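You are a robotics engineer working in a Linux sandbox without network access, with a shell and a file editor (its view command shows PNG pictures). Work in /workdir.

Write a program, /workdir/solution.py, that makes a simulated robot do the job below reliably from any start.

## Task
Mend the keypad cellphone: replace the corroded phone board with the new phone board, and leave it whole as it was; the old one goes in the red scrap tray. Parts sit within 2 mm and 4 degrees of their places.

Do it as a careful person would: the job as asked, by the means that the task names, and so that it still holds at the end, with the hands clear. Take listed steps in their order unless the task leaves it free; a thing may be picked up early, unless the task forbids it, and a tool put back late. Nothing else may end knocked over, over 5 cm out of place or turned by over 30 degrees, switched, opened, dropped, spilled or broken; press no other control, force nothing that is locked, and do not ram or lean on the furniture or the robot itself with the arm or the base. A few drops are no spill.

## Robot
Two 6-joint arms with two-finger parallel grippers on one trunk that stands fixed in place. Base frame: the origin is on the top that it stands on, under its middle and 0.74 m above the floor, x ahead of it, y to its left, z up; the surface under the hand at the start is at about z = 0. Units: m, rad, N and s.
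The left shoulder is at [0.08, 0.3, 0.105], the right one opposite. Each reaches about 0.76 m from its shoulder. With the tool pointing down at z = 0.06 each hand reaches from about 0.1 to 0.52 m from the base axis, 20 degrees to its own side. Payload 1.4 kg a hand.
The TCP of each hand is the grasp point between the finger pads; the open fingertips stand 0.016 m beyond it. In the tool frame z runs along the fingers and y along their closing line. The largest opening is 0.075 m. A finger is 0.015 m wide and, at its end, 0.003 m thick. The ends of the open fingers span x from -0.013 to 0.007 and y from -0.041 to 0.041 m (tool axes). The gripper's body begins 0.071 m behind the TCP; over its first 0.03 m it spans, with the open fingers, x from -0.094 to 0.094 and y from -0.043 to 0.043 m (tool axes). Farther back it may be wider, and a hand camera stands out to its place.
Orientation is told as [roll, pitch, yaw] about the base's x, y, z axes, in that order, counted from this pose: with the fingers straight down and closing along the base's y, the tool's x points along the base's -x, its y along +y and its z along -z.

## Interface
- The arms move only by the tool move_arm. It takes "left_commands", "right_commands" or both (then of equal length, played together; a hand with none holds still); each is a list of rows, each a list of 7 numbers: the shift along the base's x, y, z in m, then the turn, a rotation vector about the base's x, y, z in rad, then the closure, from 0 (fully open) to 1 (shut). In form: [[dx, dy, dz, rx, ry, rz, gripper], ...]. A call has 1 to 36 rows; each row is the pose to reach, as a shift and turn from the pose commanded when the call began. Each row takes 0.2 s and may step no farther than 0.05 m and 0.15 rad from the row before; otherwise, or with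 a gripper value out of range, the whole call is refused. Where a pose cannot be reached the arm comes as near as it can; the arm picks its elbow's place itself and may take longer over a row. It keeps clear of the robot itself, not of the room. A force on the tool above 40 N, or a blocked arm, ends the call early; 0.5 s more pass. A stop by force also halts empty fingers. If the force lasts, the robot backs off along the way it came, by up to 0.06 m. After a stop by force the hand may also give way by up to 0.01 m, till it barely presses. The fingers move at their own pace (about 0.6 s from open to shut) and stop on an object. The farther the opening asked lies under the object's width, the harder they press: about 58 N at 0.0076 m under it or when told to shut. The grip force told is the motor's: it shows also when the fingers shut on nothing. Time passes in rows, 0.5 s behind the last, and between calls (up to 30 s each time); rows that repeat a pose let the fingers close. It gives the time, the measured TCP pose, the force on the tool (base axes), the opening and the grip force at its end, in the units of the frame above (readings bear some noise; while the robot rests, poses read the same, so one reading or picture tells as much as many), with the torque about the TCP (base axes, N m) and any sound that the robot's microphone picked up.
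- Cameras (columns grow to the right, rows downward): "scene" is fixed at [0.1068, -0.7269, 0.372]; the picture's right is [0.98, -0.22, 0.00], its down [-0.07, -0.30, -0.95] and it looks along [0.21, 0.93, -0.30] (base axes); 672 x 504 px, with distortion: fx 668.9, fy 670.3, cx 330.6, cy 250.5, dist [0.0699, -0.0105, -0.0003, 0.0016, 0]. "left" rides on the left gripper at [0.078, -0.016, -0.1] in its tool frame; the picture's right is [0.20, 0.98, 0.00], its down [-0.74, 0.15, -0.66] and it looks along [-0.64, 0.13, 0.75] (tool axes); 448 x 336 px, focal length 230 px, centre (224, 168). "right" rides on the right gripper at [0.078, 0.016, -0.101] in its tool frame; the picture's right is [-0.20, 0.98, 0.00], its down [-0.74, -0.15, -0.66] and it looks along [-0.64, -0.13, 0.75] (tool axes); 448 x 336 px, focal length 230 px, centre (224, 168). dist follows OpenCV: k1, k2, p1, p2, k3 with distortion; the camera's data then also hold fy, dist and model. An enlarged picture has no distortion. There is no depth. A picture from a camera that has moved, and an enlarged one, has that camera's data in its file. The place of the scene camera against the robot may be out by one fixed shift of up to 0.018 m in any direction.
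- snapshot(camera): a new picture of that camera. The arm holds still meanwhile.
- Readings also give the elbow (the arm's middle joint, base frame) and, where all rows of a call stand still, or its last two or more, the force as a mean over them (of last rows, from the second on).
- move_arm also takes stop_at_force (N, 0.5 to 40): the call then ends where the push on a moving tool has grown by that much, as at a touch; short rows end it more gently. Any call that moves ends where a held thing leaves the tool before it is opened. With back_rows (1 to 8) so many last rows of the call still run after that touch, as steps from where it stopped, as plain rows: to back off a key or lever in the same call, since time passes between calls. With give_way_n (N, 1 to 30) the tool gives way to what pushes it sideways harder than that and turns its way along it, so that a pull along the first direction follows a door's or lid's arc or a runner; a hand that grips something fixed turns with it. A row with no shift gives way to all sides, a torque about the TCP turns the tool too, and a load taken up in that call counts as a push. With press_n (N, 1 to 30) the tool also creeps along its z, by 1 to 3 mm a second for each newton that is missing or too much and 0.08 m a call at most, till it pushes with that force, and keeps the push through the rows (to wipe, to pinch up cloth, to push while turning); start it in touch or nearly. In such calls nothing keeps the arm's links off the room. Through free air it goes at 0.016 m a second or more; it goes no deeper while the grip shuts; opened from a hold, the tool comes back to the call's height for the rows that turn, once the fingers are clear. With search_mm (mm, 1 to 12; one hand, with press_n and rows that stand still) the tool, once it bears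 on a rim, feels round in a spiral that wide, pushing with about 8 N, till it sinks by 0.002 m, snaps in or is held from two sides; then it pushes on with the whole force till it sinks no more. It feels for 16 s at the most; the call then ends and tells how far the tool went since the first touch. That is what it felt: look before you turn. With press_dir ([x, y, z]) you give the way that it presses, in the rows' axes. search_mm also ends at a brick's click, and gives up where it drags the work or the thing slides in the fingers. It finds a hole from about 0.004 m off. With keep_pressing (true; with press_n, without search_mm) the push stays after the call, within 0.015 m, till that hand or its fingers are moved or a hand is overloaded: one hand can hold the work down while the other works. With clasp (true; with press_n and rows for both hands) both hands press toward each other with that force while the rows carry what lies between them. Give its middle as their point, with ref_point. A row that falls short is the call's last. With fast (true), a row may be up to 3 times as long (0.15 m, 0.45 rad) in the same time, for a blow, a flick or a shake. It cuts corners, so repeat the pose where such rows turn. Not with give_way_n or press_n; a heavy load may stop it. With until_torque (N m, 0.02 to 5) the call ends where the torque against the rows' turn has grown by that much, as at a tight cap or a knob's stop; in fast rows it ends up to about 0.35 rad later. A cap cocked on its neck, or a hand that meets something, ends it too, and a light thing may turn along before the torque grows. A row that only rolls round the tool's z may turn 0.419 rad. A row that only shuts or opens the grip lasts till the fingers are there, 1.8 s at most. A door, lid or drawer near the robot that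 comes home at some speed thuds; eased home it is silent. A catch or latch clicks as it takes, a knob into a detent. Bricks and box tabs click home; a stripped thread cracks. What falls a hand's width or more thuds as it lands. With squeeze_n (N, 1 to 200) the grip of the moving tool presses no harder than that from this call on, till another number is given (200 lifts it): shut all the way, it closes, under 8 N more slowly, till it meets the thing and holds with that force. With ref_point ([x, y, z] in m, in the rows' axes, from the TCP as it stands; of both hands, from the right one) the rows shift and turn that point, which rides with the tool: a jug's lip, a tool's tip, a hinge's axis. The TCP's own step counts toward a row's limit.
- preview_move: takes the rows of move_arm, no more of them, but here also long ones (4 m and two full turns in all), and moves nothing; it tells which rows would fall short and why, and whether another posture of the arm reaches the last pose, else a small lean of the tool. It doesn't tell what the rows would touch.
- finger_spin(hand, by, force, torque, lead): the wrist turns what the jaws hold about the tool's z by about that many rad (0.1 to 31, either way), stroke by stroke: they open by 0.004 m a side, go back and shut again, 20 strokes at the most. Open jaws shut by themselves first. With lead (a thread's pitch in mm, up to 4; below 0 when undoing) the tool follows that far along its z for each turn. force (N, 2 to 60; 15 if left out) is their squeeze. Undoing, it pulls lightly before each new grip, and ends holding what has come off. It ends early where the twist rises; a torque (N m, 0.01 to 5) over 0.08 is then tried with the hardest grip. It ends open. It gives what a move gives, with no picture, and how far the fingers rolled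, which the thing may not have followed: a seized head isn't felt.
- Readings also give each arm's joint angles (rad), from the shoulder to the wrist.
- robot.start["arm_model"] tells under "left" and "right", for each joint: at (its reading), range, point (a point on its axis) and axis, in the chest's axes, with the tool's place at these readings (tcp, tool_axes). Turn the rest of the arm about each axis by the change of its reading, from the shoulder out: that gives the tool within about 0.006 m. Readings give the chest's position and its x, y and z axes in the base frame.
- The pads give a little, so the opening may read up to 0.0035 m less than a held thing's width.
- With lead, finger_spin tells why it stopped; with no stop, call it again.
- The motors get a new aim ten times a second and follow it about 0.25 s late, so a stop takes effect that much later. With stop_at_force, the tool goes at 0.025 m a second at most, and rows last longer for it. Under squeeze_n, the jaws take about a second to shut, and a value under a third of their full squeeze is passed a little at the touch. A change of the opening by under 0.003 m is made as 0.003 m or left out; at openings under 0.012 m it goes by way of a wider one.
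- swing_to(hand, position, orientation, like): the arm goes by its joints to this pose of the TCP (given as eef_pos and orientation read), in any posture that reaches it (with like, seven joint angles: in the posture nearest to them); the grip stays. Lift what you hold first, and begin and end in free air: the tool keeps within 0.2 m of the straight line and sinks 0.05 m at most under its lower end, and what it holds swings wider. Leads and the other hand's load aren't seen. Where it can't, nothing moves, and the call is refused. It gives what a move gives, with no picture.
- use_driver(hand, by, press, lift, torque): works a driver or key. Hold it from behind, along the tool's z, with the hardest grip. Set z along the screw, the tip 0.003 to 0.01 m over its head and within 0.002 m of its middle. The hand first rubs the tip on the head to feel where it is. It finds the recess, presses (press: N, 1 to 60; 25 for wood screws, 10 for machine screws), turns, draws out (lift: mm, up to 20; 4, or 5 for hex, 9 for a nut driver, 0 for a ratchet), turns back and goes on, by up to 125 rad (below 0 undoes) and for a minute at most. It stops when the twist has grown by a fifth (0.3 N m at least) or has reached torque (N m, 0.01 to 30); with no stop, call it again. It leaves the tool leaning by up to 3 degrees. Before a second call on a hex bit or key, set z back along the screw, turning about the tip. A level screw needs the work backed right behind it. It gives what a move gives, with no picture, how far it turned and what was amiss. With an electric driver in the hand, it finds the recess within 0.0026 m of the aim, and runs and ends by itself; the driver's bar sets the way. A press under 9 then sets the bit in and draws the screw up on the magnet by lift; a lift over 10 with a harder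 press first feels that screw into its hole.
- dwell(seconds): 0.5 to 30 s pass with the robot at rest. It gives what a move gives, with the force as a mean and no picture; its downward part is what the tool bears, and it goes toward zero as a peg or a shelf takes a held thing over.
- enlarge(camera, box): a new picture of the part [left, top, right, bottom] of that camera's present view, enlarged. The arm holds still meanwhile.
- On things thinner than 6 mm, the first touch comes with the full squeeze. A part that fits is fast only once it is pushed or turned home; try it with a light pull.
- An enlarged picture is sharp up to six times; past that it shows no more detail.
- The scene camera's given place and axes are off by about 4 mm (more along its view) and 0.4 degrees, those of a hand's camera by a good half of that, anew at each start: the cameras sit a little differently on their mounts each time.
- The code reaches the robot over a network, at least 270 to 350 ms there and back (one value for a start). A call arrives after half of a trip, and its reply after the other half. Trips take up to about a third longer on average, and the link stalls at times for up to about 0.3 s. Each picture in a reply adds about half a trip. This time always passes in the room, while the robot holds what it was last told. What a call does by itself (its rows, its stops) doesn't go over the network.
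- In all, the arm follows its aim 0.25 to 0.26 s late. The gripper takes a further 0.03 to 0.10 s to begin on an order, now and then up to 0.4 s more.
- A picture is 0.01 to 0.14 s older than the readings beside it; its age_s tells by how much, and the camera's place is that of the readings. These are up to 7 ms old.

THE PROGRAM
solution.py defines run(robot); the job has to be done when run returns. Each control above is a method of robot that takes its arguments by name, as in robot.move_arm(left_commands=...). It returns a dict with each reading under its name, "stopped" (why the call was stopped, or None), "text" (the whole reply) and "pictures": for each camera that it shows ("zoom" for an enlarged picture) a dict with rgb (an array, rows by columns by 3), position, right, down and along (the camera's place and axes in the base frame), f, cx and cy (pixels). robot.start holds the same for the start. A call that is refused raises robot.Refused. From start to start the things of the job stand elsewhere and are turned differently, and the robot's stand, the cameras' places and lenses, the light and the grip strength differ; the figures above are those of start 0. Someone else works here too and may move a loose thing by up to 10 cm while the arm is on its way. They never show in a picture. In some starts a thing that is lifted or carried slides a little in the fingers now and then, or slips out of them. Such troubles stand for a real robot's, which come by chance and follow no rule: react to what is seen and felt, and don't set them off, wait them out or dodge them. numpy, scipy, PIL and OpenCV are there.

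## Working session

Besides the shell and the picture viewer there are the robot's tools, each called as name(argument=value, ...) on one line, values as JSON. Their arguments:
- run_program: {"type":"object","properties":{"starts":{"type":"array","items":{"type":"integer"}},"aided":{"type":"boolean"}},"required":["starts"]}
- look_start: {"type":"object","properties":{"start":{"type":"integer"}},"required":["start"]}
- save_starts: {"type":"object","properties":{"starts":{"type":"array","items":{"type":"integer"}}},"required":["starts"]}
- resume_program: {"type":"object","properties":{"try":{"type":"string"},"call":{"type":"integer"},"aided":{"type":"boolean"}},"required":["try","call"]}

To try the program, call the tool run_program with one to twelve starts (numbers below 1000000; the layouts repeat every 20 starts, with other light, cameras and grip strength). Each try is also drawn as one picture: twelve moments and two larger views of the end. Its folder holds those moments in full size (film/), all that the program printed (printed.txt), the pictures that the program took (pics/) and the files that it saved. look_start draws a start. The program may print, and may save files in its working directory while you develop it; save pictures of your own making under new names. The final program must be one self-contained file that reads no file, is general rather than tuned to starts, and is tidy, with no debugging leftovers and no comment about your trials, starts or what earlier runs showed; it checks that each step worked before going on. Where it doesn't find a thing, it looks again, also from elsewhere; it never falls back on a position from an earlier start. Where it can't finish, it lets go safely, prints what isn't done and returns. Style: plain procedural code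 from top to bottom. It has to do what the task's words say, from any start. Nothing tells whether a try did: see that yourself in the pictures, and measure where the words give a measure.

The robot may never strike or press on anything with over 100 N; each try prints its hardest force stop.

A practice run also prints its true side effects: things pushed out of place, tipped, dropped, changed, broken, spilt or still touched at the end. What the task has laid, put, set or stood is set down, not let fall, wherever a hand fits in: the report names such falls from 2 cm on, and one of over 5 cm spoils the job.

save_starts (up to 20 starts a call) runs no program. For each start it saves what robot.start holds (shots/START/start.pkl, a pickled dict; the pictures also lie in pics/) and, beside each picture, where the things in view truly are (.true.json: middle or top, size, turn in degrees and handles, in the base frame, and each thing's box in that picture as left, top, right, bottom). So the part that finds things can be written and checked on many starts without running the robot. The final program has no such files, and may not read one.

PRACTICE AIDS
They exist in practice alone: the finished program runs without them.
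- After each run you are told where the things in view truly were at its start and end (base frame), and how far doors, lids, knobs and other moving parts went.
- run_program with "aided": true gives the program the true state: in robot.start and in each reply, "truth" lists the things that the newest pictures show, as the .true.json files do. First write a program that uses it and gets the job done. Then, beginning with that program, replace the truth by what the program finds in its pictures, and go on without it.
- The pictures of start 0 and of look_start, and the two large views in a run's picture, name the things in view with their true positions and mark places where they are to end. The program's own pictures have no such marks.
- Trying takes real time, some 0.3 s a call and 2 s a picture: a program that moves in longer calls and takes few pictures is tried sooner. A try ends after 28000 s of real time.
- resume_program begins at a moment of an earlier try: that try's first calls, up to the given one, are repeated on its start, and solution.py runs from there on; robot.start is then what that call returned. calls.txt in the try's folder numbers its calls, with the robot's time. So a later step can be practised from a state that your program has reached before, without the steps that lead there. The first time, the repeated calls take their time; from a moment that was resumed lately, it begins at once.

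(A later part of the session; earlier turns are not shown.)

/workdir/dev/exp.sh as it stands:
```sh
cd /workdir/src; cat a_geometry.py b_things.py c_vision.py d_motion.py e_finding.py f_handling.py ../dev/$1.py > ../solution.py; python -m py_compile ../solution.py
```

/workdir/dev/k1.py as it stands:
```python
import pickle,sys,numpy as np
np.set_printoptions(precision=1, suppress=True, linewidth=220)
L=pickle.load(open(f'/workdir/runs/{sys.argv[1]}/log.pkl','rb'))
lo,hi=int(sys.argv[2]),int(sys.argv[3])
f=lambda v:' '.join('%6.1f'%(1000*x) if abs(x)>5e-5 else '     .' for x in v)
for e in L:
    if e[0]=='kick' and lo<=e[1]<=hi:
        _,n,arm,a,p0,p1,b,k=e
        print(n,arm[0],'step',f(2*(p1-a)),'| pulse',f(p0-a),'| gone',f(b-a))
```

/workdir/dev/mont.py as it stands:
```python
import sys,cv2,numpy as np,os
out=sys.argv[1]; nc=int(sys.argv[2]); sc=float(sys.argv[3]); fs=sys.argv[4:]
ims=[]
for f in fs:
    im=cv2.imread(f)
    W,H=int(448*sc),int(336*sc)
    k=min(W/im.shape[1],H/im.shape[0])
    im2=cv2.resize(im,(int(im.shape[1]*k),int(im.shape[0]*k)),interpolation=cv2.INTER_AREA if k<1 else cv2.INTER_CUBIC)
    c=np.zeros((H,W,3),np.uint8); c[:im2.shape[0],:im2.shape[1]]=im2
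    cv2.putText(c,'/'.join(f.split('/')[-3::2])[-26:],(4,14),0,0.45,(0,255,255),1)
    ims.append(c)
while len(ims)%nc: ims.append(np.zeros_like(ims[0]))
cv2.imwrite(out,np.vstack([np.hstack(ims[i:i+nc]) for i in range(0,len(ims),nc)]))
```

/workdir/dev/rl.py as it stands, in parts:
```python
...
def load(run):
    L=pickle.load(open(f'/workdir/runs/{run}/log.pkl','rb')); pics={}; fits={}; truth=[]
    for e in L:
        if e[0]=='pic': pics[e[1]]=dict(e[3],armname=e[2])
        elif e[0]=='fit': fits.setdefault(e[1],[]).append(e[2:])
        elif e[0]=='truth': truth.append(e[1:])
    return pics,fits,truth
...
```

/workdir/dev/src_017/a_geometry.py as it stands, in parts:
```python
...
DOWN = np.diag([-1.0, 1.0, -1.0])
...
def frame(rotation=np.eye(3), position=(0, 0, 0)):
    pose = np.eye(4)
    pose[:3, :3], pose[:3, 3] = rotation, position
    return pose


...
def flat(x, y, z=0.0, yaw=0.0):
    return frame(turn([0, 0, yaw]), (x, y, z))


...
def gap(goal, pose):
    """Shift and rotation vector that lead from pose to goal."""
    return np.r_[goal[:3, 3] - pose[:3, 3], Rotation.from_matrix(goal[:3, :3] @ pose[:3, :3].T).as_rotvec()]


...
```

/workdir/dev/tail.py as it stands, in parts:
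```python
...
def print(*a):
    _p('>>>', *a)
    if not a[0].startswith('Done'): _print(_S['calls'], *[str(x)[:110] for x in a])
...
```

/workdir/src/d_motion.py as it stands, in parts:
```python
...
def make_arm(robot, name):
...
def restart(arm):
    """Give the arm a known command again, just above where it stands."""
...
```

```bash
cd /workdir; grep -h "!!" runs/01[5-9]*/dev.txt | grep -v "heard" | sed 's/^\[[^]]*\]//' | sed 's/[0-9][0-9.]*/N/g' | sort | uniq -c | sort -rn | head -20 | cut -c1-330; python - <<'E'
import glob,json,pickle
rows=[]
for s in range(20):
    f=glob.glob(f'/workdir/shots/{s}/pics/*scene*.true.json')+glob.glob(f'/workdir/shots/{s}/pics/*.true.json')
    T={}
    for g in f:
        t=json.load(open(g)); t=t['things'] if isinstance(t,dict) else t
        for x in t:
            if 'centre' in x: T[x['name']]=([round(1000*v) for v in x['centre'][:2]],x['yaw'])
    print(s,{k[:14]:v for k,v in T.items() if k!='leaflet'})
E
```

```text
     97  !! None ['left hand out of reach, approached as far as the arm can: row N (row N: joint N at its end (N is at the shoulder); short by N m and N rad)']
     17  !! None ["left hand out of reach, approached as far as the arm can: row N (row N: the arm would meet the robot's body; short by N m and N rad)"]
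      5  !! stopped in row N (left hand): the held thing left the tool; the commanded pose is now the measured one []
      1  !! stopped in row N (left hand): the force on the tool passed its limit at N N (the readings are from after the stop); the commanded pose is now the measured one ['left hand out of reach, approached as far as the arm can: row N (row N: joint N at its end (N is at the shoulder); short by N m and N rad)']
0 {'new phone boar': ([285, 206], 59.0), 'blue back cove': ([375, 30], -90.0), 'red scrap tray': ([264, -92], -95.0)}
1 {'new phone boar': ([245, 451], 40.0), 'blue back cove': ([375, 230], -90.0), 'red scrap tray': ([324, 42], -101.0)}
2 {'new phone boar': ([318, 179], -8.0), 'blue back cove': ([375, -20], -90.0), 'red scrap tray': ([388, -221], -99.0)}
3 {'new phone boar': ([352, 289], -114.0), 'blue back cove': ([375, 80], -90.0), 'red scrap tray': ([254, -140], -95.0)}
4 {'new phone boar': ([458, 208], -72.0), 'blue back cove': ([375, 80], -90.0), 'red scrap tray': ([281, -175], -65.0)}
5 {'new phone boar': ([219, 69], -112.0), 'blue back cove': ([375, 80], -90.0), 'red scrap tray': ([344, -132], -67.0)}
6 {'new phone boar': ([338, 173], -110.0), 'blue back cove': ([375, -20], -90.0), 'red scrap tray': ([315, -221], -93.0)}
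7 {'new phone boar': ([164, 220], 3.0), 'blue back cove': ([325, 180], -90.0), 'red scrap tray': ([363, -110], -70.0)}
8 {'new phone boar': ([385, 203], -13.0), 'blue back cove': ([325, 80], -90.0), 'red scrap tray': ([334, -162], -115.0)}
9 {'new phone boar': ([151, 175], -121.0), 'blue back cove': ([275, 80], -90.0), 'red scrap tray': ([252, -135], -110.0)}
10 {'new phone boar': ([192, 173], 102.0), 'blue back cove': ([375, -20], -90.0), 'red scrap tray': ([444, -309], -97.0)}
11 {'new phone boar': ([242, 236], 6.0), 'blue back cove': ([375, 80], -90.0), 'red scrap tray': ([292, -183], -113.0)}
12 {'new phone boar': ([177, 367], -109.0), 'blue back cove': ([275, 130], -90.0), 'red scrap tray': ([258, -156], -68.0)}
13 {'new phone boar': ([238, 209], 74.0), 'blue back cove': ([325, 130], -90.0), 'red scrap tray': ([317, -68], -101.0)}
14 {'new phone boar': ([227, 139], 25.0), 'blue back cove': ([375, 180], -90.0), 'red scrap tray': ([435, -97], -111.0)}
15 {'new phone boar': ([502, 358], 25.0), 'blue back cove': ([375, 80], -90.0), 'red scrap tray': ([362, -196], -126.0)}
16 {'new phone boar': ([374, 340], -58.0), 'blue back cove': ([375, 130], -90.0), 'red scrap tray': ([328, -111], -124.0)}
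17 {'new phone boar': ([278, 130], -101.0), 'blue back cove': ([375, 130], -90.0), 'red scrap tray': ([406, -123], -110.0)}
18 {'new phone boar': ([304, 243], 60.0), 'blue back cove': ([375, 80], -90.0), 'red scrap tray': ([375, -116], -96.0)}
19 {'new phone boar': ([280, 469], -173.0), 'blue back cove': ([375, 180], -90.0), 'red scrap tray': ([302, -98], -57.0)}
```

```bash
cd /workdir; ls runs/019_start27/film; python dev/k1.py 019_start27 114 152; python - <<'E'
import pickle,numpy as np
np.set_printoptions(precision=3, suppress=True, linewidth=220)
for e in pickle.load(open('/workdir/runs/019_start27/log.pkl','rb')):
    if e[0]=='kick' and 130<=e[1]<=152: print(e[1],e[3],e[6])
E
python dev/mont.py /tmp/m.png 2 1 runs/019_start27/film/0[5-6]*.png runs/019_start27/fit_137.jpg runs/019_start31/film/09*.png
```

```text
00_0s.png
01_31s.png
02_61s.png
03_94s.png
04_121s.png
05_154s.png
06_193s.png
07_240s.png
08_304s.png
09_399s.png
10_493s.png
11_594s.png
116 l step  -20.0      .    6.5   14.0      .   -0.6 | pulse  -49.0      .   38.0   56.9      .  -27.6 | gone   12.7   50.1   -5.7    1.4   -0.1   -4.7
117 l step  -15.0  -11.4      .   20.0   10.2   13.0 | pulse  -47.0  -65.0      .   72.0   49.9   45.0 | gone   14.7   37.4   -4.9      .    6.1    4.2
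118 l step  -17.0  -20.0      .   17.4    6.6   10.0 | pulse  -57.0  -86.1      .   74.1   45.8   44.8 | gone   17.2   25.8   -4.1   -0.8    3.5    3.2
119 l step  -17.3  -20.0      .   14.3    4.6    7.5 | pulse  -63.9  -92.6      .   75.3   44.0   44.8 | gone    9.1   24.5   -5.8    0.8    3.1    4.0
120 l step  -16.3  -20.0      .   13.2    3.9    6.2 | pulse  -67.7  -93.0      .   78.4   43.5   44.6 | gone    7.0   24.3   -8.0    3.1    3.7    1.9
121 l step  -15.9  -20.0      .   12.9    3.5    6.3 | pulse  -67.0  -93.0      .   80.0   42.5   47.4 | gone    2.5   22.8   -8.6    1.8    3.8    0.1
131 l step      .      .    4.4   18.4      .   20.0 | pulse      .      .   41.0   89.2      .   76.4 | gone    0.7   32.1  -16.4   27.4   -0.5   -7.0
132 l step      .   -2.1      .   13.6      .   20.0 | pulse      .  -62.5      .   76.0      .   78.0 | gone   -1.8   25.0  -19.6   11.1    0.7   -9.8
133 l step      .      .    1.0   13.0   -0.3   20.0 | pulse      .      .   41.8   75.4  -32.8   78.0 | gone   -1.1   32.8  -19.9   23.3   -4.7  -12.1
134 l step      .  -17.1   10.8      .      .   20.0 | pulse      .  -88.0   64.8      .      .   78.0 | gone    4.5   17.7  -16.5    4.0    0.3   -2.1
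135 l step   -2.3  -19.8   14.3      .      .   20.0 | pulse  -43.9  -92.6   76.4      .      .   78.0 | gone   -4.9   24.1  -18.9    0.1   -0.1   -5.0
136 l step   -4.2      .    2.7   20.0   -5.4   17.8 | pulse  -44.7      .   56.5   82.3  -37.8   74.3 | gone   -8.5   26.5  -15.0   28.4   -8.4  -10.7
139 l step   -1.6      .    6.0   14.4      .   20.0 | pulse  -36.4      .   62.1   67.9      .   78.0 | gone    2.1   30.6  -11.0   17.0    0.3   -1.9
140 l step   -2.6   -2.9      .   16.8      .   20.0 | pulse  -42.3  -64.0      .   68.0      .   78.0 | gone   -4.8   29.0  -22.2   12.2   -2.4  -10.0
141 l step      .   -2.4      .   19.3      .   20.0 | pulse      .  -63.1      .   73.9      .   78.0 | gone   -1.2   31.1  -18.9   13.2    0.8  -12.3
142 l step    0.2   -4.3      .   16.9      .   20.0 | pulse   15.3  -66.3      .   72.6      .   78.0 | gone    3.1   24.8  -16.2   12.9    0.1   -6.8
143 l step      .   -5.3      .   16.7      .   20.0 | pulse      .  -68.1      .   73.4      .   78.0 | gone    1.8   28.8  -24.8   16.7   -0.1   -2.1
144 l step   -1.3   -4.0      .   19.1      .   20.0 | pulse  -38.1  -65.8      .   75.5      .   78.0 | gone   -2.5   19.2  -22.9   18.9    1.7   -4.9
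146 l step   -2.2      .    2.0   12.6   -4.8   20.0 | pulse  -38.5      .   55.4   62.2  -33.8   78.0 | gone   -1.0   26.1  -22.0   14.5  -12.4   -6.7
147 l step   -2.7      .    2.9   13.4   -2.5   20.0 | pulse  -40.0      .   56.9   60.6  -24.9   78.0 | gone   -6.6   26.4  -26.6   11.4  -15.1   -7.4
148 l step   -2.0      .    4.9   15.4      .   20.0 | pulse  -35.4      .   60.3   64.0      .   78.0 | gone   -4.7   19.7  -22.5   22.7   -7.9  -10.8
149 l step   -1.3      .    6.6   12.1    1.1   20.0 | pulse  -31.9      .   63.2   53.3   37.7   78.0 | gone   -3.6   20.7  -19.4   19.0    7.4   -8.1
150 l step      .      .    6.7   10.4      .   20.0 | pulse      .      .   63.4   45.5      .   78.0 | gone      .   27.3  -33.0   13.6      .   -2.0
151 l step      .      .    9.2   12.5   -0.1   20.0 | pulse      .      .   67.6   45.2  -15.8   78.0 | gone    2.0   27.2  -30.4   16.4    2.1   -4.1
131 [ 0.902 -0.126  2.258  1.011  1.508  0.909] [ 0.902 -0.094  2.242  1.038  1.508  0.902]
132 [ 0.902 -0.094  2.242  1.038  1.508  0.902] [ 0.9   -0.069  2.222  1.05   1.509  0.892]
133 [ 0.9   -0.069  2.222  1.05   1.509  0.892] [ 0.899 -0.036  2.202  1.073  1.504  0.88 ]
134 [ 0.899 -0.036  2.202  1.073  1.504  0.88 ] [ 0.904 -0.018  2.186  1.077  1.504  0.878]
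135 [ 0.904 -0.018  2.186  1.077  1.504  0.878] [0.899 0.006 2.167 1.077 1.504 0.873]
136 [0.899 0.006 2.167 1.077 1.504 0.873] [0.89  0.032 2.152 1.105 1.496 0.862]
139 [ 0.895 -0.101  2.323  0.916  1.501  0.904] [ 0.897 -0.07   2.312  0.933  1.501  0.902]
140 [ 0.897 -0.07   2.312  0.933  1.501  0.902] [ 0.893 -0.041  2.29   0.946  1.499  0.892]
141 [ 0.893 -0.041  2.29   0.946  1.499  0.892] [ 0.891 -0.01   2.271  0.959  1.499  0.88 ]
142 [ 0.891 -0.01   2.271  0.959  1.499  0.88 ] [0.895 0.014 2.255 0.972 1.499 0.873]
143 [0.895 0.014 2.255 0.972 1.499 0.873] [0.896 0.043 2.23  0.988 1.499 0.871]
144 [0.896 0.043 2.23  0.988 1.499 0.871] [0.894 0.062 2.207 1.007 1.501 0.866]
146 [0.894 0.062 2.207 1.007 1.501 0.866] [0.893 0.089 2.185 1.022 1.489 0.859]
147 [0.893 0.089 2.185 1.022 1.489 0.859] [0.886 0.115 2.159 1.033 1.474 0.852]
148 [0.886 0.115 2.159 1.033 1.474 0.852] [0.882 0.135 2.136 1.056 1.466 0.841]
149 [0.882 0.135 2.136 1.056 1.466 0.841] [0.878 0.155 2.117 1.075 1.473 0.833]
150 [0.878 0.155 2.117 1.075 1.473 0.833] [0.878 0.183 2.084 1.088 1.473 0.831]
151 [0.878 0.183 2.084 1.088 1.473 0.831] [0.88  0.21  2.054 1.105 1.475 0.827]
```

View /tmp/m.png

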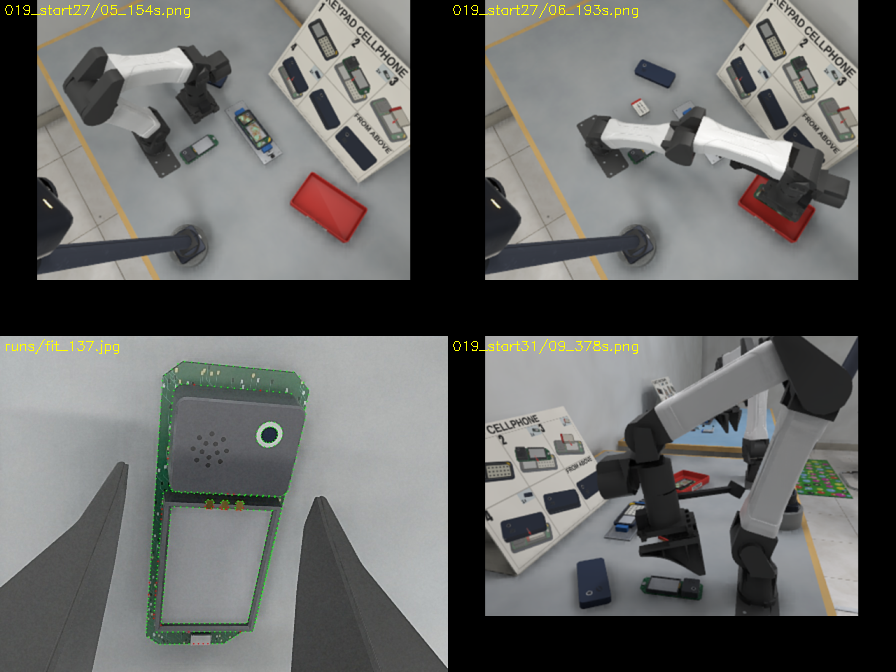

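```bash
cd /workdir; cat > dev/e15.py <<'E'

import pickle, re
LOG = []
def body(robot):
    arm = make_arm(robot, 'left'); restart(arm); base = arm['points'][0]
    def pose(r, b, roll, z): return flat(*(base[:2] + r * np.array([np.cos(b), np.sin(b)])), z, b + roll) @ frame(DOWN)
    first = True
    for b in np.radians([0, -45, -60, -75, -90, 60, 90]):
        for z in (0.02, 0.09):
            line = []
            for roll in np.radians([-112, -90, -60, -30, 0, 30, 60, 90, 112]):
                rs = np.arange(0.30, 0.07, -0.0075)
                goals = [pose(0.3, b / 2, roll / 2, 0.1)] + [pose(r, b, roll, z) for r in rs]
                rows = [[*gap(g, arm['command']), 0.3] for g in goals]
                r = robot.preview_move(left_commands=np.round(rows, 4).tolist())
                if first: print(r); first = False
                LOG.append((b, z, roll, rs, r['text']))
def run(robot):
    try: body(robot)
    finally: pickle.dump(LOG, open('log.pkl', 'wb'))
E
sh dev/exp.sh e15
```

```text
(no output)
```

run_program(starts=[27], aided=true)

```text
start 27: the program ran to its end; ended at 46 s after 127 calls; force stops 0; side effects: none; picture: runs/025_start27/film.png
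truly, at the start (base frame, m): new phone board middle [0.164, 0.22, 0.007], turned 3.0 degrees; blue back cover middle [0.325, 0.18, 0.028], turned -90.0 degrees; scrap top [0.363, -0.11, 0.004], turned -70.0 degrees; red scrap tray middle [0.363, -0.11, 0.013], turned -70.0 degrees; leaflet middle [0.572, 0.105, 0.133], turned -90.0 degrees
truly, at the end (base frame, m): new phone board middle [0.164, 0.22, 0.007], turned 3.0 degrees; blue back cover middle [0.325, 0.18, 0.028], turned -90.0 degrees; scrap top [0.363, -0.11, 0.004], turned -70.0 degrees; red scrap tray middle [0.363, -0.11, 0.013], turned -70.0 degrees; leaflet middle [0.572, 0.105, 0.133], turned -90.0 degrees
{'stopped': None, 'text': "left hand would fall short: row 24, 25, 26, 27, 28, 29, 30, 31, 32 (row 24: the arm would meet the robot's body; short by 0.006 m and 0.0 rad; no clear posture reaches the last pose from here)", 'left hand would fall short': "row 24, 25, 26, 27, 28, 29, 30, 31, 32 (row 24: the arm would meet the robot's body; short by 0.006 m and 0.0 rad; no clear posture reaches the last pose from here)", 'truth': [{'name': 'new phone board', 'centre': [0.164, 0.22, 0.007], 'size': [0.114, 0.045, 0.013], 'yaw': 3.0, 'tilt': 0, 'foot_top_z': [0.0, 0.013]}, {'name': 'blue back cover', 'centre': [0.325, 0.18, 0.028], 'size': [0.124, 0.054, 0.014], 'yaw': -90.0, 'tilt': 0, 'foot_top_z': [0.021, 0.035]}, {'name': 'scrap', 'top': [0.363, -0.11, 0.004], 'size': [0.164, 0.104], 'yaw': -70.0}, {'name': 'red scrap tray', 'centre': [0.363, -0.11, 0.013], 'size': [0.17, 0.11, 0.025], 'yaw': -70.0, 'tilt': 0, 'foot_top_z': [0.0, 0.025]}, {'name': 'leaflet', 'centre': [0.572, 0.105, 0.133], 'size': [0.42, 0.193, 0.265], 'yaw': -90.0, 'tilt': 0, 'foot_top_z': [0.0, 0.265]}], 'pictures': {}}
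```

```bash
cd /workdir; python - <<'E'
import pickle,numpy as np
for b,z,roll,rs,t in pickle.load(open('runs/025_start27/log.pkl','rb')): print(round(np.degrees(b)),z,round(np.degrees(roll)),t[:210].replace('\n',' '))
E
```

```text
0 0.02 -112 left hand would fall short: row 24, 25, 26, 27, 28, 29, 30, 31, 32 (row 24: the arm would meet the robot's body; short by 0.006 m and 0.0 rad; no clear posture reaches the last pose from here)
0 0.02 -90 left hand would fall short: row 26, 27, 28, 29, 30, 31, 32 (row 26: the arm would meet the robot's body; short by 0.007 m and 0.0 rad; no clear posture reaches the last pose from here)
0 0.02 -60 left hand would fall short: row 27, 28, 29, 30, 31, 32 (row 27: the arm would meet the robot's body; short by 0.005 m and 0.0 rad; no clear posture reaches the last pose from here)
0 0.02 -30 left hand would fall short: row 22, 23, 24, 25, 26, 27, 28, 29, 30, 31, 32 (row 22: the arm would meet the robot's body; short by 0.007 m and 0.0 rad; no clear posture reaches the last pose from here)
0 0.02 0 left hand would fall short: row 21, 22, 23, 24, 25, 26, 27, 28, 29, 30, 31, 32 (row 21: the arm would meet the robot's body; short by 0.006 m and 0.0 rad; no clear posture reaches the last pose from here)
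0 0.02 30 left hand would fall short: row 29, 30, 31, 32 (row 29: the arm would meet the robot's body; short by 0.007 m and 0.0 rad; no clear posture reaches the last pose from here; it does with the tool turned by [0.07
0 0.02 60 left hand would fall short: row 27, 28, 29, 30, 31, 32 (row 27: the arm would meet the robot's body; short by 0.006 m and 0.0 rad; no clear posture reaches the last pose from here)
0 0.02 90 left hand would fall short: row 25, 26, 27, 28, 29, 30, 31, 32 (row 25: the arm would meet the robot's body; short by 0.004 m and 0.0 rad; no clear posture reaches the last pose from here)
0 0.02 112 left hand would fall short: row 24, 25, 26, 27, 28, 29, 30, 31, 32 (row 24: the arm would meet the robot's body; short by 0.006 m and 0.0 rad; no clear posture reaches the last pose from here)
0 0.09 -112 left hand would fall short: row 26, 27, 28, 29, 30, 31, 32 (row 26: the arm would meet the robot's body; short by 0.008 m and 0.0 rad; no clear posture reaches the last pose from here)
0 0.09 -90 left hand would fall short: row 27, 28, 29, 30, 31, 32 (row 27: the arm would meet the robot's body; short by 0.004 m and 0.0 rad; no clear posture reaches the last pose from here)
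0 0.09 -60 left hand would fall short: row 28, 29, 30, 31, 32 (row 28: the arm would meet the robot's body; short by 0.007 m and 0.0 rad; no clear posture reaches the last pose from here)
0 0.09 -30 left hand would fall short: row 29, 30, 31, 32 (row 29: the arm would meet the robot's body; short by 0.003 m and 0.0 rad; no clear posture reaches the last pose from here)
0 0.09 0 left hand would fall short: row 28, 29, 30, 31, 32 (row 28: the arm would meet the robot's body; short by 0.008 m and 0.0 rad; no clear posture reaches the last pose from here; it does with the tool turned by [
0 0.09 30 left hand would fall short: row 31, 32 (row 31: the arm would meet the robot's body; short by 0.004 m and 0.0 rad; no clear posture reaches the last pose from here)
0 0.09 60 left hand would fall short: row 28, 29, 30, 31, 32 (row 28: the arm would meet the robot's body; short by 0.007 m and 0.0 rad; no clear posture reaches the last pose from here)
0 0.09 90 left hand would fall short: row 27, 28, 29, 30, 31, 32 (row 27: the arm would meet the robot's body; short by 0.005 m and 0.0 rad; no clear posture reaches the last pose from here)
0 0.09 112 left hand would fall short: row 26, 27, 28, 29, 30, 31, 32 (row 26: the arm would meet the robot's body; short by 0.009 m and 0.0 rad; no clear posture reaches the last pose from here)
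-45 0.02 -112 left hand would fall short: row 21, 22, 23, 24, 25, 26, 27, 28, 29, 30, 31, 32 (row 21: the arm would meet the robot's body; short by 0.005 m and 0.0 rad; no clear posture reaches the last pose from here)
-45 0.02 -90 left hand would fall short: row 23, 24, 25, 26, 27, 28, 29, 30, 31, 32 (row 23: the arm would meet the robot's body; short by 0.006 m and 0.0 rad; no clear posture reaches the last pose from here)
-45 0.02 -60 left hand would fall short: row 25, 26, 27, 28, 29, 30, 31, 32 (row 25: the arm would meet the robot's body; short by 0.009 m and 0.0 rad; no clear posture reaches the last pose from here)
-45 0.02 -30 left hand would fall short: row 22, 23, 24, 25, 26, 27, 28, 29, 30, 31, 32 (row 22: the arm would meet the robot's body; short by 0.007 m and 0.0 rad; no clear posture reaches the last pose from here)
-45 0.02 0 left hand would fall short: row 21, 22, 23, 24, 25, 26, 27, 28, 29, 30, 31, 32 (row 21: the arm would meet the robot's body; short by 0.006 m and 0.0 rad; no clear posture reaches the last pose from here)
-45 0.02 30 left hand would fall short: row 29, 30, 31, 32 (row 29: the arm would meet the robot's body; short by 0.006 m and 0.0 rad; no clear posture reaches the last pose from here; it does with the tool turned by [0.14
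-45 0.02 60 left hand would fall short: row 27, 28, 29, 30, 31, 32 (row 27: the arm would meet the robot's body; short by 0.006 m and 0.0 rad; no clear posture reaches the last pose from here; it does with the tool turned 
-45 0.02 90 left hand would fall short: row 26, 27, 28, 29, 30, 31, 32 (row 26: the arm would meet the robot's body; short by 0.011 m and 0.0 rad; no clear posture reaches the last pose from here)
-45 0.02 112 left hand would fall short: row 24, 25, 26, 27, 28, 29, 30, 31, 32 (row 24: the arm would meet the robot's body; short by 0.007 m and 0.0 rad; no clear posture reaches the last pose from here)
-45 0.09 -112 left hand would fall short: row 26, 27, 28, 29, 30, 31, 32 (row 26: the arm would meet the robot's body; short by 0.007 m and 0.0 rad; no clear posture reaches the last pose from here)
-45 0.09 -90 left hand would fall short: row 27, 28, 29, 30, 31, 32 (row 27: the arm would meet the robot's body; short by 0.004 m and 0.0 rad; no clear posture reaches the last pose from here)
-45 0.09 -60 left hand would fall short: row 28, 29, 30, 31, 32 (row 28: the arm would meet the robot's body; short by 0.006 m and 0.0 rad; no clear posture reaches the last pose from here)
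-45 0.09 -30 left hand would fall short: row 30, 31, 32 (row 30: the arm would meet the robot's body; short by 0.011 m and 0.0 rad; no clear posture reaches the last pose from here)
-45 0.09 0 left hand would fall short: row 28, 29, 30, 31, 32 (row 28: the arm would meet the robot's body; short by 0.009 m and 0.0 rad; no clear posture reaches the last pose from here; it does with the tool turned by [
-45 0.09 30 left hand would fall short: row 31, 32 (row 31: the arm would meet the robot's body; short by 0.004 m and 0.0 rad; no clear posture reaches the last pose from here)
-45 0.09 60 left hand would fall short: row 28, 29, 30, 31, 32 (row 28: the arm would meet the robot's body; short by 0.006 m and 0.0 rad; no clear posture reaches the last pose from here)
-45 0.09 90 left hand would fall short: row 27, 28, 29, 30, 31, 32 (row 27: the arm would meet the robot's body; short by 0.006 m and 0.0 rad; no clear posture reaches the last pose from here)
-45 0.09 112 left hand would fall short: row 26, 27, 28, 29, 30, 31, 32 (row 26: the arm would meet the robot's body; short by 0.008 m and 0.0 rad; no clear posture reaches the last pose from here)
-60 0.02 -112 left hand would fall short: row 19, 20, 21, 22, 23, 24, 25, 26, 27, 28, 29, 30, 31, 32 (row 19: the arm would meet the robot's body; short by 0.004 m and 0.0 rad; no clear posture reaches the last pose from her
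-60 0.02 -90 left hand would fall short: row 22, 23, 24, 25, 26, 27, 28, 29, 30, 31, 32 (row 22: the arm would meet the robot's body; short by 0.009 m and 0.0 rad; no clear posture reaches the last pose from here)
-60 0.02 -60 left hand would fall short: row 22, 23, 24, 25, 26, 27, 28, 29, 30, 31, 32 (row 22: the arm would meet the robot's body; short by 0.005 m and 0.0 rad; no clear posture reaches the last pose from here)
-60 0.02 -30 left hand would fall short: row 22, 23, 24, 25, 26, 27, 28, 29, 30, 31, 32 (row 22: the arm would meet the robot's body; short by 0.006 m and 0.0 rad; no clear posture reaches the last pose from here)
-60 0.02 0 left hand would fall short: row 21, 22, 23, 24, 25, 26, 27, 28, 29, 30, 31, 32 (row 21: the arm would meet the robot's body; short by 0.006 m and 0.0 rad; no clear posture reaches the last pose from here)
-60 0.02 30 left hand would fall short: row 29, 30, 31, 32 (row 29: the arm would meet the robot's body; short by 0.007 m and 0.0 rad; no clear posture reaches the last pose from here)
-60 0.02 60 left hand would fall short: row 27, 28, 29, 30, 31, 32 (row 27: the arm would meet the robot's body; short by 0.006 m and 0.0 rad; no clear posture reaches the last pose from here)
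-60 0.02 90 left hand would fall short: row 23, 24, 25, 26, 27, 28, 29, 30, 31, 32 (row 23: the arm would meet the robot's body; short by 0.008 m and 0.0 rad; no clear posture reaches the last pose from here)
-60 0.02 112 left hand would fall short: row 22, 23, 24, 25, 26, 27, 28, 29, 30, 31, 32 (row 22: the arm would meet the robot's body; short by 0.005 m and 0.0 rad; no clear posture reaches the last pose from here)
-60 0.09 -112 left hand would fall short: row 26, 27, 28, 29, 30, 31, 32 (row 26: the arm would meet the robot's body; short by 0.008 m and 0.0 rad; no clear posture reaches the last pose from here)
-60 0.09 -90 left hand would fall short: row 27, 28, 29, 30, 31, 32 (row 27: the arm would meet the robot's body; short by 0.004 m and 0.0 rad; no clear posture reaches the last pose from here)
-60 0.09 -60 left hand would fall short: row 28, 29, 30, 31, 32 (row 28: the arm would meet the robot's body; short by 0.007 m and 0.0 rad; no clear posture reaches the last pose from here)
-60 0.09 -30 left hand would fall short: row 30, 31, 32 (row 30: the arm would meet the robot's body; short by 0.01 m and 0.0 rad; no clear posture reaches the last pose from here)
-60 0.09 0 left hand would fall short: row 28, 29, 30, 31, 32 (row 28: the arm would meet the robot's body; short by 0.009 m and 0.0 rad; no clear posture reaches the last pose from here; it does with the tool turned by [
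-60 0.09 30 left hand would fall short: row 32 (row 32: the arm would meet the robot's body; short by 0.01 m and 0.0 rad; no clear posture reaches the last pose from here)
-60 0.09 60 left hand would fall short: row 28, 29, 30, 31, 32 (row 28: the arm would meet the robot's body; short by 0.005 m and 0.0 rad; no clear posture reaches the last pose from here)
-60 0.09 90 left hand would fall short: row 27, 28, 29, 30, 31, 32 (row 27: the arm would meet the robot's body; short by 0.006 m and 0.0 rad; no clear posture reaches the last pose from here)
-60 0.09 112 left hand would fall short: row 26, 27, 28, 29, 30, 31, 32 (row 26: the arm would meet the robot's body; short by 0.008 m and 0.0 rad; no clear posture reaches the last pose from here)
-75 0.02 -112 left hand would fall short: row 2, 3, 4, 5, 6, 7, 8, 9, 10, 11, 12, 13, 14, 15, 16, 17, 18, 19, 20, 21, 22, 23, 24, 25, 26, 27, 28, 29, 30, 31, 32 (row 2: joint 6 at its end (1 is at the shoulder); short by 0.0
-75 0.02 -90 left hand would fall short: row 21, 22, 23, 24, 25, 26, 27, 28, 29, 30, 31, 32 (row 21: the arm would meet the robot's body; short by 0.008 m and 0.0 rad; no clear posture reaches the last pose from here)
-75 0.02 -60 left hand would fall short: row 2, 3, 4, 5, 6, 7, 8, 9, 10, 11, 12, 13, 14, 15, 16, 17, 18, 19, 20, 21, 22, 23, 24, 25, 26, 27, 28, 29, 30, 31, 32 (row 2: the arm would meet the robot's body; short by 0.006 m a
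-75 0.02 -30 left hand would fall short: row 22, 23, 24, 25, 26, 27, 28, 29, 30, 31, 32 (row 22: the arm would meet the robot's body; short by 0.006 m and 0.0 rad; no clear posture reaches the last pose from here)
-75 0.02 0 left hand would fall short: row 21, 22, 23, 24, 25, 26, 27, 28, 29, 30, 31, 32 (row 21: the arm would meet the robot's body; short by 0.005 m and 0.0 rad; no clear posture reaches the last pose from here)
-75 0.02 30 left hand would fall short: row 29, 30, 31, 32 (row 29: the arm would meet the robot's body; short by 0.006 m and 0.0 rad; no clear posture reaches the last pose from here)
-75 0.02 60 left hand would fall short: row 24, 25, 26, 27, 28, 29, 30, 31, 32 (row 24: the arm would meet the robot's body; short by 0.006 m and 0.0 rad; no clear posture reaches the last pose from here)
-75 0.02 90 left hand would fall short: row 21, 22, 23, 24, 25, 26, 27, 28, 29, 30, 31, 32 (row 21: the arm would meet the robot's body; short by 0.008 m and 0.0 rad; no clear posture reaches the last pose from here)
-75 0.02 112 left hand would fall short: row 21, 22, 23, 24, 25, 26, 27, 28, 29, 30, 31, 32 (row 21: the arm would meet the robot's body; short by 0.008 m and 0.0 rad; no clear posture reaches the last pose from here)
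-75 0.09 -112 left hand would fall short: row 2, 3, 4, 5, 6, 7, 8, 9, 10, 11, 12, 13, 14, 15, 16, 17, 18, 19, 20, 21, 22, 23, 24, 25, 26, 27, 28, 29, 30, 31, 32 (row 2: joint 6 at its end (1 is at the shoulder); short by 0.0
-75 0.09 -90 left hand would fall short: row 27, 28, 29, 30, 31, 32 (row 27: the arm would meet the robot's body; short by 0.004 m and 0.0 rad; no clear posture reaches the last pose from here)
-75 0.09 -60 left hand would fall short: row 28, 29, 30, 31, 32 (row 28: the arm would meet the robot's body; short by 0.006 m and 0.0 rad; no clear posture reaches the last pose from here)
-75 0.09 -30 left hand would fall short: row 30, 31, 32 (row 30: the arm would meet the robot's body; short by 0.01 m and 0.0 rad; no clear posture reaches the last pose from here)
-75 0.09 0 left hand would fall short: row 28, 29, 30, 31, 32 (row 28: the arm would meet the robot's body; short by 0.008 m and 0.0 rad; no clear posture reaches the last pose from here; it does with the tool turned by [
-75 0.09 30 left hand would fall short: row 32 (row 32: the arm would meet the robot's body; short by 0.011 m and 0.0 rad; no clear posture reaches the last pose from here)
-75 0.09 60 left hand would fall short: row 28, 29, 30, 31, 32 (row 28: the arm would meet the robot's body; short by 0.006 m and 0.0 rad; no clear posture reaches the last pose from here)
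-75 0.09 90 left hand would fall short: row 27, 28, 29, 30, 31, 32 (row 27: the arm would meet the robot's body; short by 0.005 m and 0.0 rad; no clear posture reaches the last pose from here)
-75 0.09 112 left hand would fall short: row 26, 27, 28, 29, 30, 31, 32 (row 26: the arm would meet the robot's body; short by 0.008 m and 0.0 rad; no clear posture reaches the last pose from here)
-90 0.02 -112 left hand would fall short: row 2, 3, 4, 5, 6, 7, 8, 9, 10, 11, 12, 13, 14, 15, 16, 17, 18, 19, 20, 21, 22, 23, 24, 25, 26, 27, 28, 29, 30, 31, 32 (row 2: joint 6 at its end (1 is at the shoulder); short by 0.0
-90 0.02 -90 left hand would fall short: row 2, 3, 4, 5, 6, 7, 8, 9, 10, 11, 12, 13, 14, 15, 16, 17, 18, 19, 20, 21, 22, 23, 24, 25, 26, 27, 28, 29, 30, 31, 32 (row 2: joint 6 at its end (1 is at the shoulder); short by 0.1
-90 0.02 -60 left hand would fall short: row 2, 3, 4, 5, 6, 7, 8, 9, 10, 11, 12, 13, 14, 15, 16, 17, 18, 19, 20, 21, 22, 23, 24, 25, 26, 27, 28, 29, 30, 31, 32 (row 2: the arm would meet the robot's body; short by 0.078 m a
-90 0.02 -30 left hand would fall short: row 2, 3, 4, 5, 6, 7, 8, 9, 10, 11, 12, 13, 14, 15, 16, 17, 18, 19, 20, 21, 22, 23, 24, 25, 26, 27, 28, 29, 30, 31, 32 (row 2: the arm would meet the robot's body; short by 0.051 m a
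-90 0.02 0 left hand would fall short: row 2, 3, 4, 5, 6, 7, 8, 9, 10, 11, 12, 13, 14, 15, 16, 17, 18, 19, 20, 21, 22, 23, 24, 25, 26, 27, 28, 29, 30, 31, 32 (row 2: the arm would meet the robot's body; short by 0.044 m a
-90 0.02 30 left hand would fall short: row 2, 3, 4, 5, 6, 7, 8, 9, 10, 11, 12, 13, 14, 15, 16, 17, 18, 19, 20, 21, 22, 23, 24, 25, 26, 27, 28, 29, 30, 31, 32 (row 2: the arm would meet the robot's body; short by 0.041 m a
-90 0.02 60 left hand would fall short: row 2, 3, 4, 5, 6, 7, 8, 9, 10, 11, 12, 13, 14, 15, 16, 17, 18, 19, 20, 21, 22, 23, 24, 25, 26, 27, 28, 29, 30, 31, 32 (row 2: the arm would meet the robot's body; short by 0.017 m a
-90 0.02 90 left hand would fall short: row 2, 3, 4, 5, 6, 7, 8, 9, 10, 11, 12, 13, 14, 15, 16, 17, 18, 19, 20, 21, 22, 23, 24, 25, 26, 27, 28, 29, 30, 31, 32 (row 2: the arm would meet the robot's body; short by 0.052 m a
-90 0.02 112 left hand would fall short: row 2, 4, 5, 6, 7, 8, 9, 10, 11, 12, 13, 14, 15, 16, 17, 18, 19, 20, 21, 22, 23, 24, 25, 26, 27, 28, 29, 30, 31, 32 (row 2: the arm would meet the robot's body; short by 0.003 m and 
-90 0.09 -112 left hand would fall short: row 2, 3, 4, 5, 6, 7, 8, 9, 10, 11, 12, 13, 14, 15, 16, 17, 18, 19, 20, 21, 22, 23, 24, 25, 26, 27, 28, 29, 30, 31, 32 (row 2: joint 6 at its end (1 is at the shoulder); short by 0.0
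-90 0.09 -90 left hand would fall short: row 2, 3, 4, 5, 6, 7, 8, 9, 10, 11, 12, 13, 14, 15, 16, 17, 18, 19, 20, 21, 22, 23, 24, 25, 26, 27, 28, 29, 30, 31, 32 (row 2: joint 6 at its end (1 is at the shoulder); short by 0.1
-90 0.09 -60 left hand would fall short: row 2, 3, 4, 5, 6, 7, 8, 9, 10, 11, 12, 13, 14, 15, 16, 17, 18, 19, 20, 21, 22, 23, 24, 25, 26, 27, 28, 29, 30, 31, 32 (row 2: the arm would meet the robot's body; short by 0.054 m a
-90 0.09 -30 left hand would fall short: row 2, 3, 4, 5, 6, 7, 8, 9, 10, 11, 12, 13, 14, 15, 16, 17, 18, 19, 20, 21, 22, 23, 24, 25, 26, 27, 28, 29, 30, 31, 32 (row 2: the arm would meet the robot's body; short by 0.021 m a
-90 0.09 0 left hand would fall short: row 2, 3, 4, 5, 6, 7, 8, 9, 10, 11, 12, 13, 14, 15, 16, 17, 18, 19, 20, 21, 22, 23, 24, 25, 26, 27, 28, 29, 30, 31, 32 (row 2: the arm would meet the robot's body; short by 0.018 m a
-90 0.09 30 left hand would fall short: row 2, 3, 4, 5, 6, 7, 8, 9, 10, 11, 12, 13, 14, 15, 16, 17, 18, 19, 20, 21, 22, 23, 24, 25, 26, 27, 28, 29, 30, 31, 32 (row 2: the arm would meet the robot's body; short by 0.013 m a
-90 0.09 60 left hand would fall short: row 2, 28, 29, 30, 31, 32 (row 2: the arm would meet the robot's body; short by 0.006 m and 0.0 rad; no clear posture reaches the last pose from here)
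-90 0.09 90 left hand would fall short: row 2, 3, 4, 5, 6, 7, 8, 9, 10, 11, 12, 13, 14, 15, 16, 17, 27, 28, 29, 30, 31, 32 (row 2: the arm would meet the robot's body; short by 0.029 m and 0.0 rad; no clear posture reaches
-90 0.09 112 left hand would fall short: row 6, 7, 8, 9, 10, 11, 12, 13, 14, 15, 16, 17, 18, 19, 20, 21, 22, 23, 24, 25, 26, 27, 28, 29, 30, 31, 32 (row 6: the arm would meet the robot's body; short by 0.004 m and 0.0 rad; 
60 0.02 -112 left hand would fall short: row 23, 24, 25, 26, 27, 28, 29, 30, 31, 32 (row 23: the arm would meet the robot's body; short by 0.01 m and 0.0 rad; no clear posture reaches the last pose from here)
60 0.02 -90 left hand would fall short: row 23, 24, 25, 26, 27, 28, 29, 30, 31, 32 (row 23: the arm would meet the robot's body; short by 0.006 m and 0.0 rad; no clear posture reaches the last pose from here)
60 0.02 -60 left hand would fall short: row 27, 28, 29, 30, 31, 32 (row 27: the arm would meet the robot's body; short by 0.005 m and 0.0 rad; no clear posture reaches the last pose from here)
60 0.02 -30 left hand would fall short: row 22, 23, 24, 25, 26, 27, 28, 29, 30, 31, 32 (row 22: the arm would meet the robot's body; short by 0.007 m and 0.0 rad; no clear posture reaches the last pose from here)
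60 0.02 0 left hand would fall short: row 21, 22, 23, 24, 25, 26, 27, 28, 29, 30, 31, 32 (row 21: the arm would meet the robot's body; short by 0.007 m and 0.0 rad; no clear posture reaches the last pose from here)
60 0.02 30 left hand would fall short: row 25, 26, 27, 28, 29, 30, 31, 32 (row 25: the arm would meet the robot's body; short by 0.007 m and 0.0 rad; no clear posture reaches the last pose from here)
60 0.02 60 left hand would fall short: row 23, 24, 25, 26, 27, 28, 29, 30, 31, 32 (row 23: the arm would meet the robot's body; short by 0.009 m and 0.0 rad; no clear posture reaches the last pose from here)
60 0.02 90 left hand would fall short: row 22, 23, 24, 25, 26, 27, 28, 29, 30, 31, 32 (row 22: the arm would meet the robot's body; short by 0.006 m and 0.0 rad; no clear posture reaches the last pose from here)
60 0.02 112 left hand would fall short: row 20, 21, 22, 23, 24, 25, 26, 27, 28, 29, 30, 31, 32 (row 20: the arm would meet the robot's body; short by 0.009 m and 0.0 rad; no clear posture reaches the last pose from here)
60 0.09 -112 left hand would fall short: row 26, 27, 28, 29, 30, 31, 32 (row 26: the arm would meet the robot's body; short by 0.009 m and 0.0 rad; no clear posture reaches the last pose from here)
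60 0.09 -90 left hand would fall short: row 27, 28, 29, 30, 31, 32 (row 27: the arm would meet the robot's body; short by 0.005 m and 0.0 rad; no clear posture reaches the last pose from here)
60 0.09 -60 left hand would fall short: row 28, 29, 30, 31, 32 (row 28: the arm would meet the robot's body; short by 0.007 m and 0.0 rad; no clear posture reaches the last pose from here)
60 0.09 -30 left hand would fall short: row 29, 30, 31, 32 (row 29: the arm would meet the robot's body; short by 0.004 m and 0.0 rad; no clear posture reaches the last pose from here)
60 0.09 0 left hand would fall short: row 28, 29, 30, 31, 32 (row 28: the arm would meet the robot's body; short by 0.01 m and 0.0 rad; no clear posture reaches the last pose from here; it does with the tool turned by [-
60 0.09 30 left hand would fall short: row 31, 32 (row 31: the arm would meet the robot's body; short by 0.004 m and 0.0 rad; no clear posture reaches the last pose from here)
60 0.09 60 left hand would fall short: row 28, 29, 30, 31, 32 (row 28: the arm would meet the robot's body; short by 0.006 m and 0.0 rad; no clear posture reaches the last pose from here)
60 0.09 90 left hand would fall short: row 27, 28, 29, 30, 31, 32 (row 27: the arm would meet the robot's body; short by 0.006 m and 0.0 rad; no clear posture reaches the last pose from here)
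60 0.09 112 left hand would fall short: row 26, 27, 28, 29, 30, 31, 32 (row 26: the arm would meet the robot's body; short by 0.009 m and 0.0 rad; no clear posture reaches the last pose from here)
90 0.02 -112 left hand would fall short: row 20, 21, 22, 23, 24, 25, 26, 27, 28, 29, 30, 31, 32 (row 20: the arm would meet the robot's body; short by 0.01 m and 0.0 rad; no clear posture reaches the last pose from here)
90 0.02 -90 left hand would fall short: row 21, 22, 23, 24, 25, 26, 27, 28, 29, 30, 31, 32 (row 21: the arm would meet the robot's body; short by 0.01 m and 0.0 rad; no clear posture reaches the last pose from here)
90 0.02 -60 left hand would fall short: row 22, 23, 24, 25, 26, 27, 28, 29, 30, 31, 32 (row 22: the arm would meet the robot's body; short by 0.007 m and 0.0 rad; no clear posture reaches the last pose from here)
90 0.02 -30 left hand would fall short: row 22, 23, 24, 25, 26, 27, 28, 29, 30, 31, 32 (row 22: the arm would meet the robot's body; short by 0.007 m and 0.0 rad; no clear posture reaches the last pose from here)
90 0.02 0 left hand would fall short: row 21, 22, 23, 24, 25, 26, 27, 28, 29, 30, 31, 32 (row 21: the arm would meet the robot's body; short by 0.007 m and 0.0 rad; no clear posture reaches the last pose from here)
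90 0.02 30 left hand would fall short: row 26, 27, 28, 29, 30, 31, 32 (row 26: the arm would meet the robot's body; short by 0.007 m and 0.0 rad; no clear posture reaches the last pose from here)
90 0.02 60 left hand would fall short: row 22, 23, 24, 25, 26, 27, 28, 29, 30, 31, 32 (row 22: the arm would meet the robot's body; short by 0.008 m and 0.0 rad; no clear posture reaches the last pose from here)
90 0.02 90 left hand would fall short: row 21, 22, 23, 24, 25, 26, 27, 28, 29, 30, 31, 32 (row 21: the arm would meet the robot's body; short by 0.009 m and 0.0 rad; no clear posture reaches the last pose from here)
90 0.02 112 left hand would fall short: row 2, 3, 4, 5, 6, 7, 8, 9, 10, 11, 12, 13, 14, 15, 16, 17, 18, 19, 20, 21, 22, 23, 24, 25, 26, 27, 28, 29, 30, 31, 32 (row 2: joint 6 at its end (1 is at the shoulder); short by 0.0
90 0.09 -112 left hand would fall short: row 26, 27, 28, 29, 30, 31, 32 (row 26: the arm would meet the robot's body; short by 0.008 m and 0.0 rad; no clear posture reaches the last pose from here)
90 0.09 -90 left hand would fall short: row 27, 28, 29, 30, 31, 32 (row 27: the arm would meet the robot's body; short by 0.005 m and 0.0 rad; no clear posture reaches the last pose from here)
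90 0.09 -60 left hand would fall short: row 28, 29, 30, 31, 32 (row 28: the arm would meet the robot's body; short by 0.007 m and 0.0 rad; no clear posture reaches the last pose from here)
90 0.09 -30 left hand would fall short: row 29, 30, 31, 32 (row 29: the arm would meet the robot's body; short by 0.004 m and 0.0 rad; no clear posture reaches the last pose from here)
90 0.09 0 left hand would fall short: row 27, 28, 29, 30, 31, 32 (row 27: the arm would meet the robot's body; short by 0.003 m and 0.0 rad; no clear posture reaches the last pose from here; it does with the tool turned 
90 0.09 30 left hand would fall short: row 31, 32 (row 31: the arm would meet the robot's body; short by 0.004 m and 0.0 rad; no clear posture reaches the last pose from here)
90 0.09 60 left hand would fall short: row 28, 29, 30, 31, 32 (row 28: the arm would meet the robot's body; short by 0.007 m and 0.0 rad; no clear posture reaches the last pose from here)
90 0.09 90 left hand would fall short: row 27, 28, 29, 30, 31, 32 (row 27: the arm would meet the robot's body; short by 0.006 m and 0.0 rad; no clear posture reaches the last pose from here)
90 0.09 112 left hand would fall short: row 2, 3, 4, 5, 6, 7, 8, 9, 10, 11, 12, 13, 14, 15, 16, 17, 18, 19, 20, 21, 22, 23, 24, 25, 26, 27, 28, 29, 30, 31, 32 (row 2: joint 6 at its end (1 is at the shoulder); short by 0.0
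```

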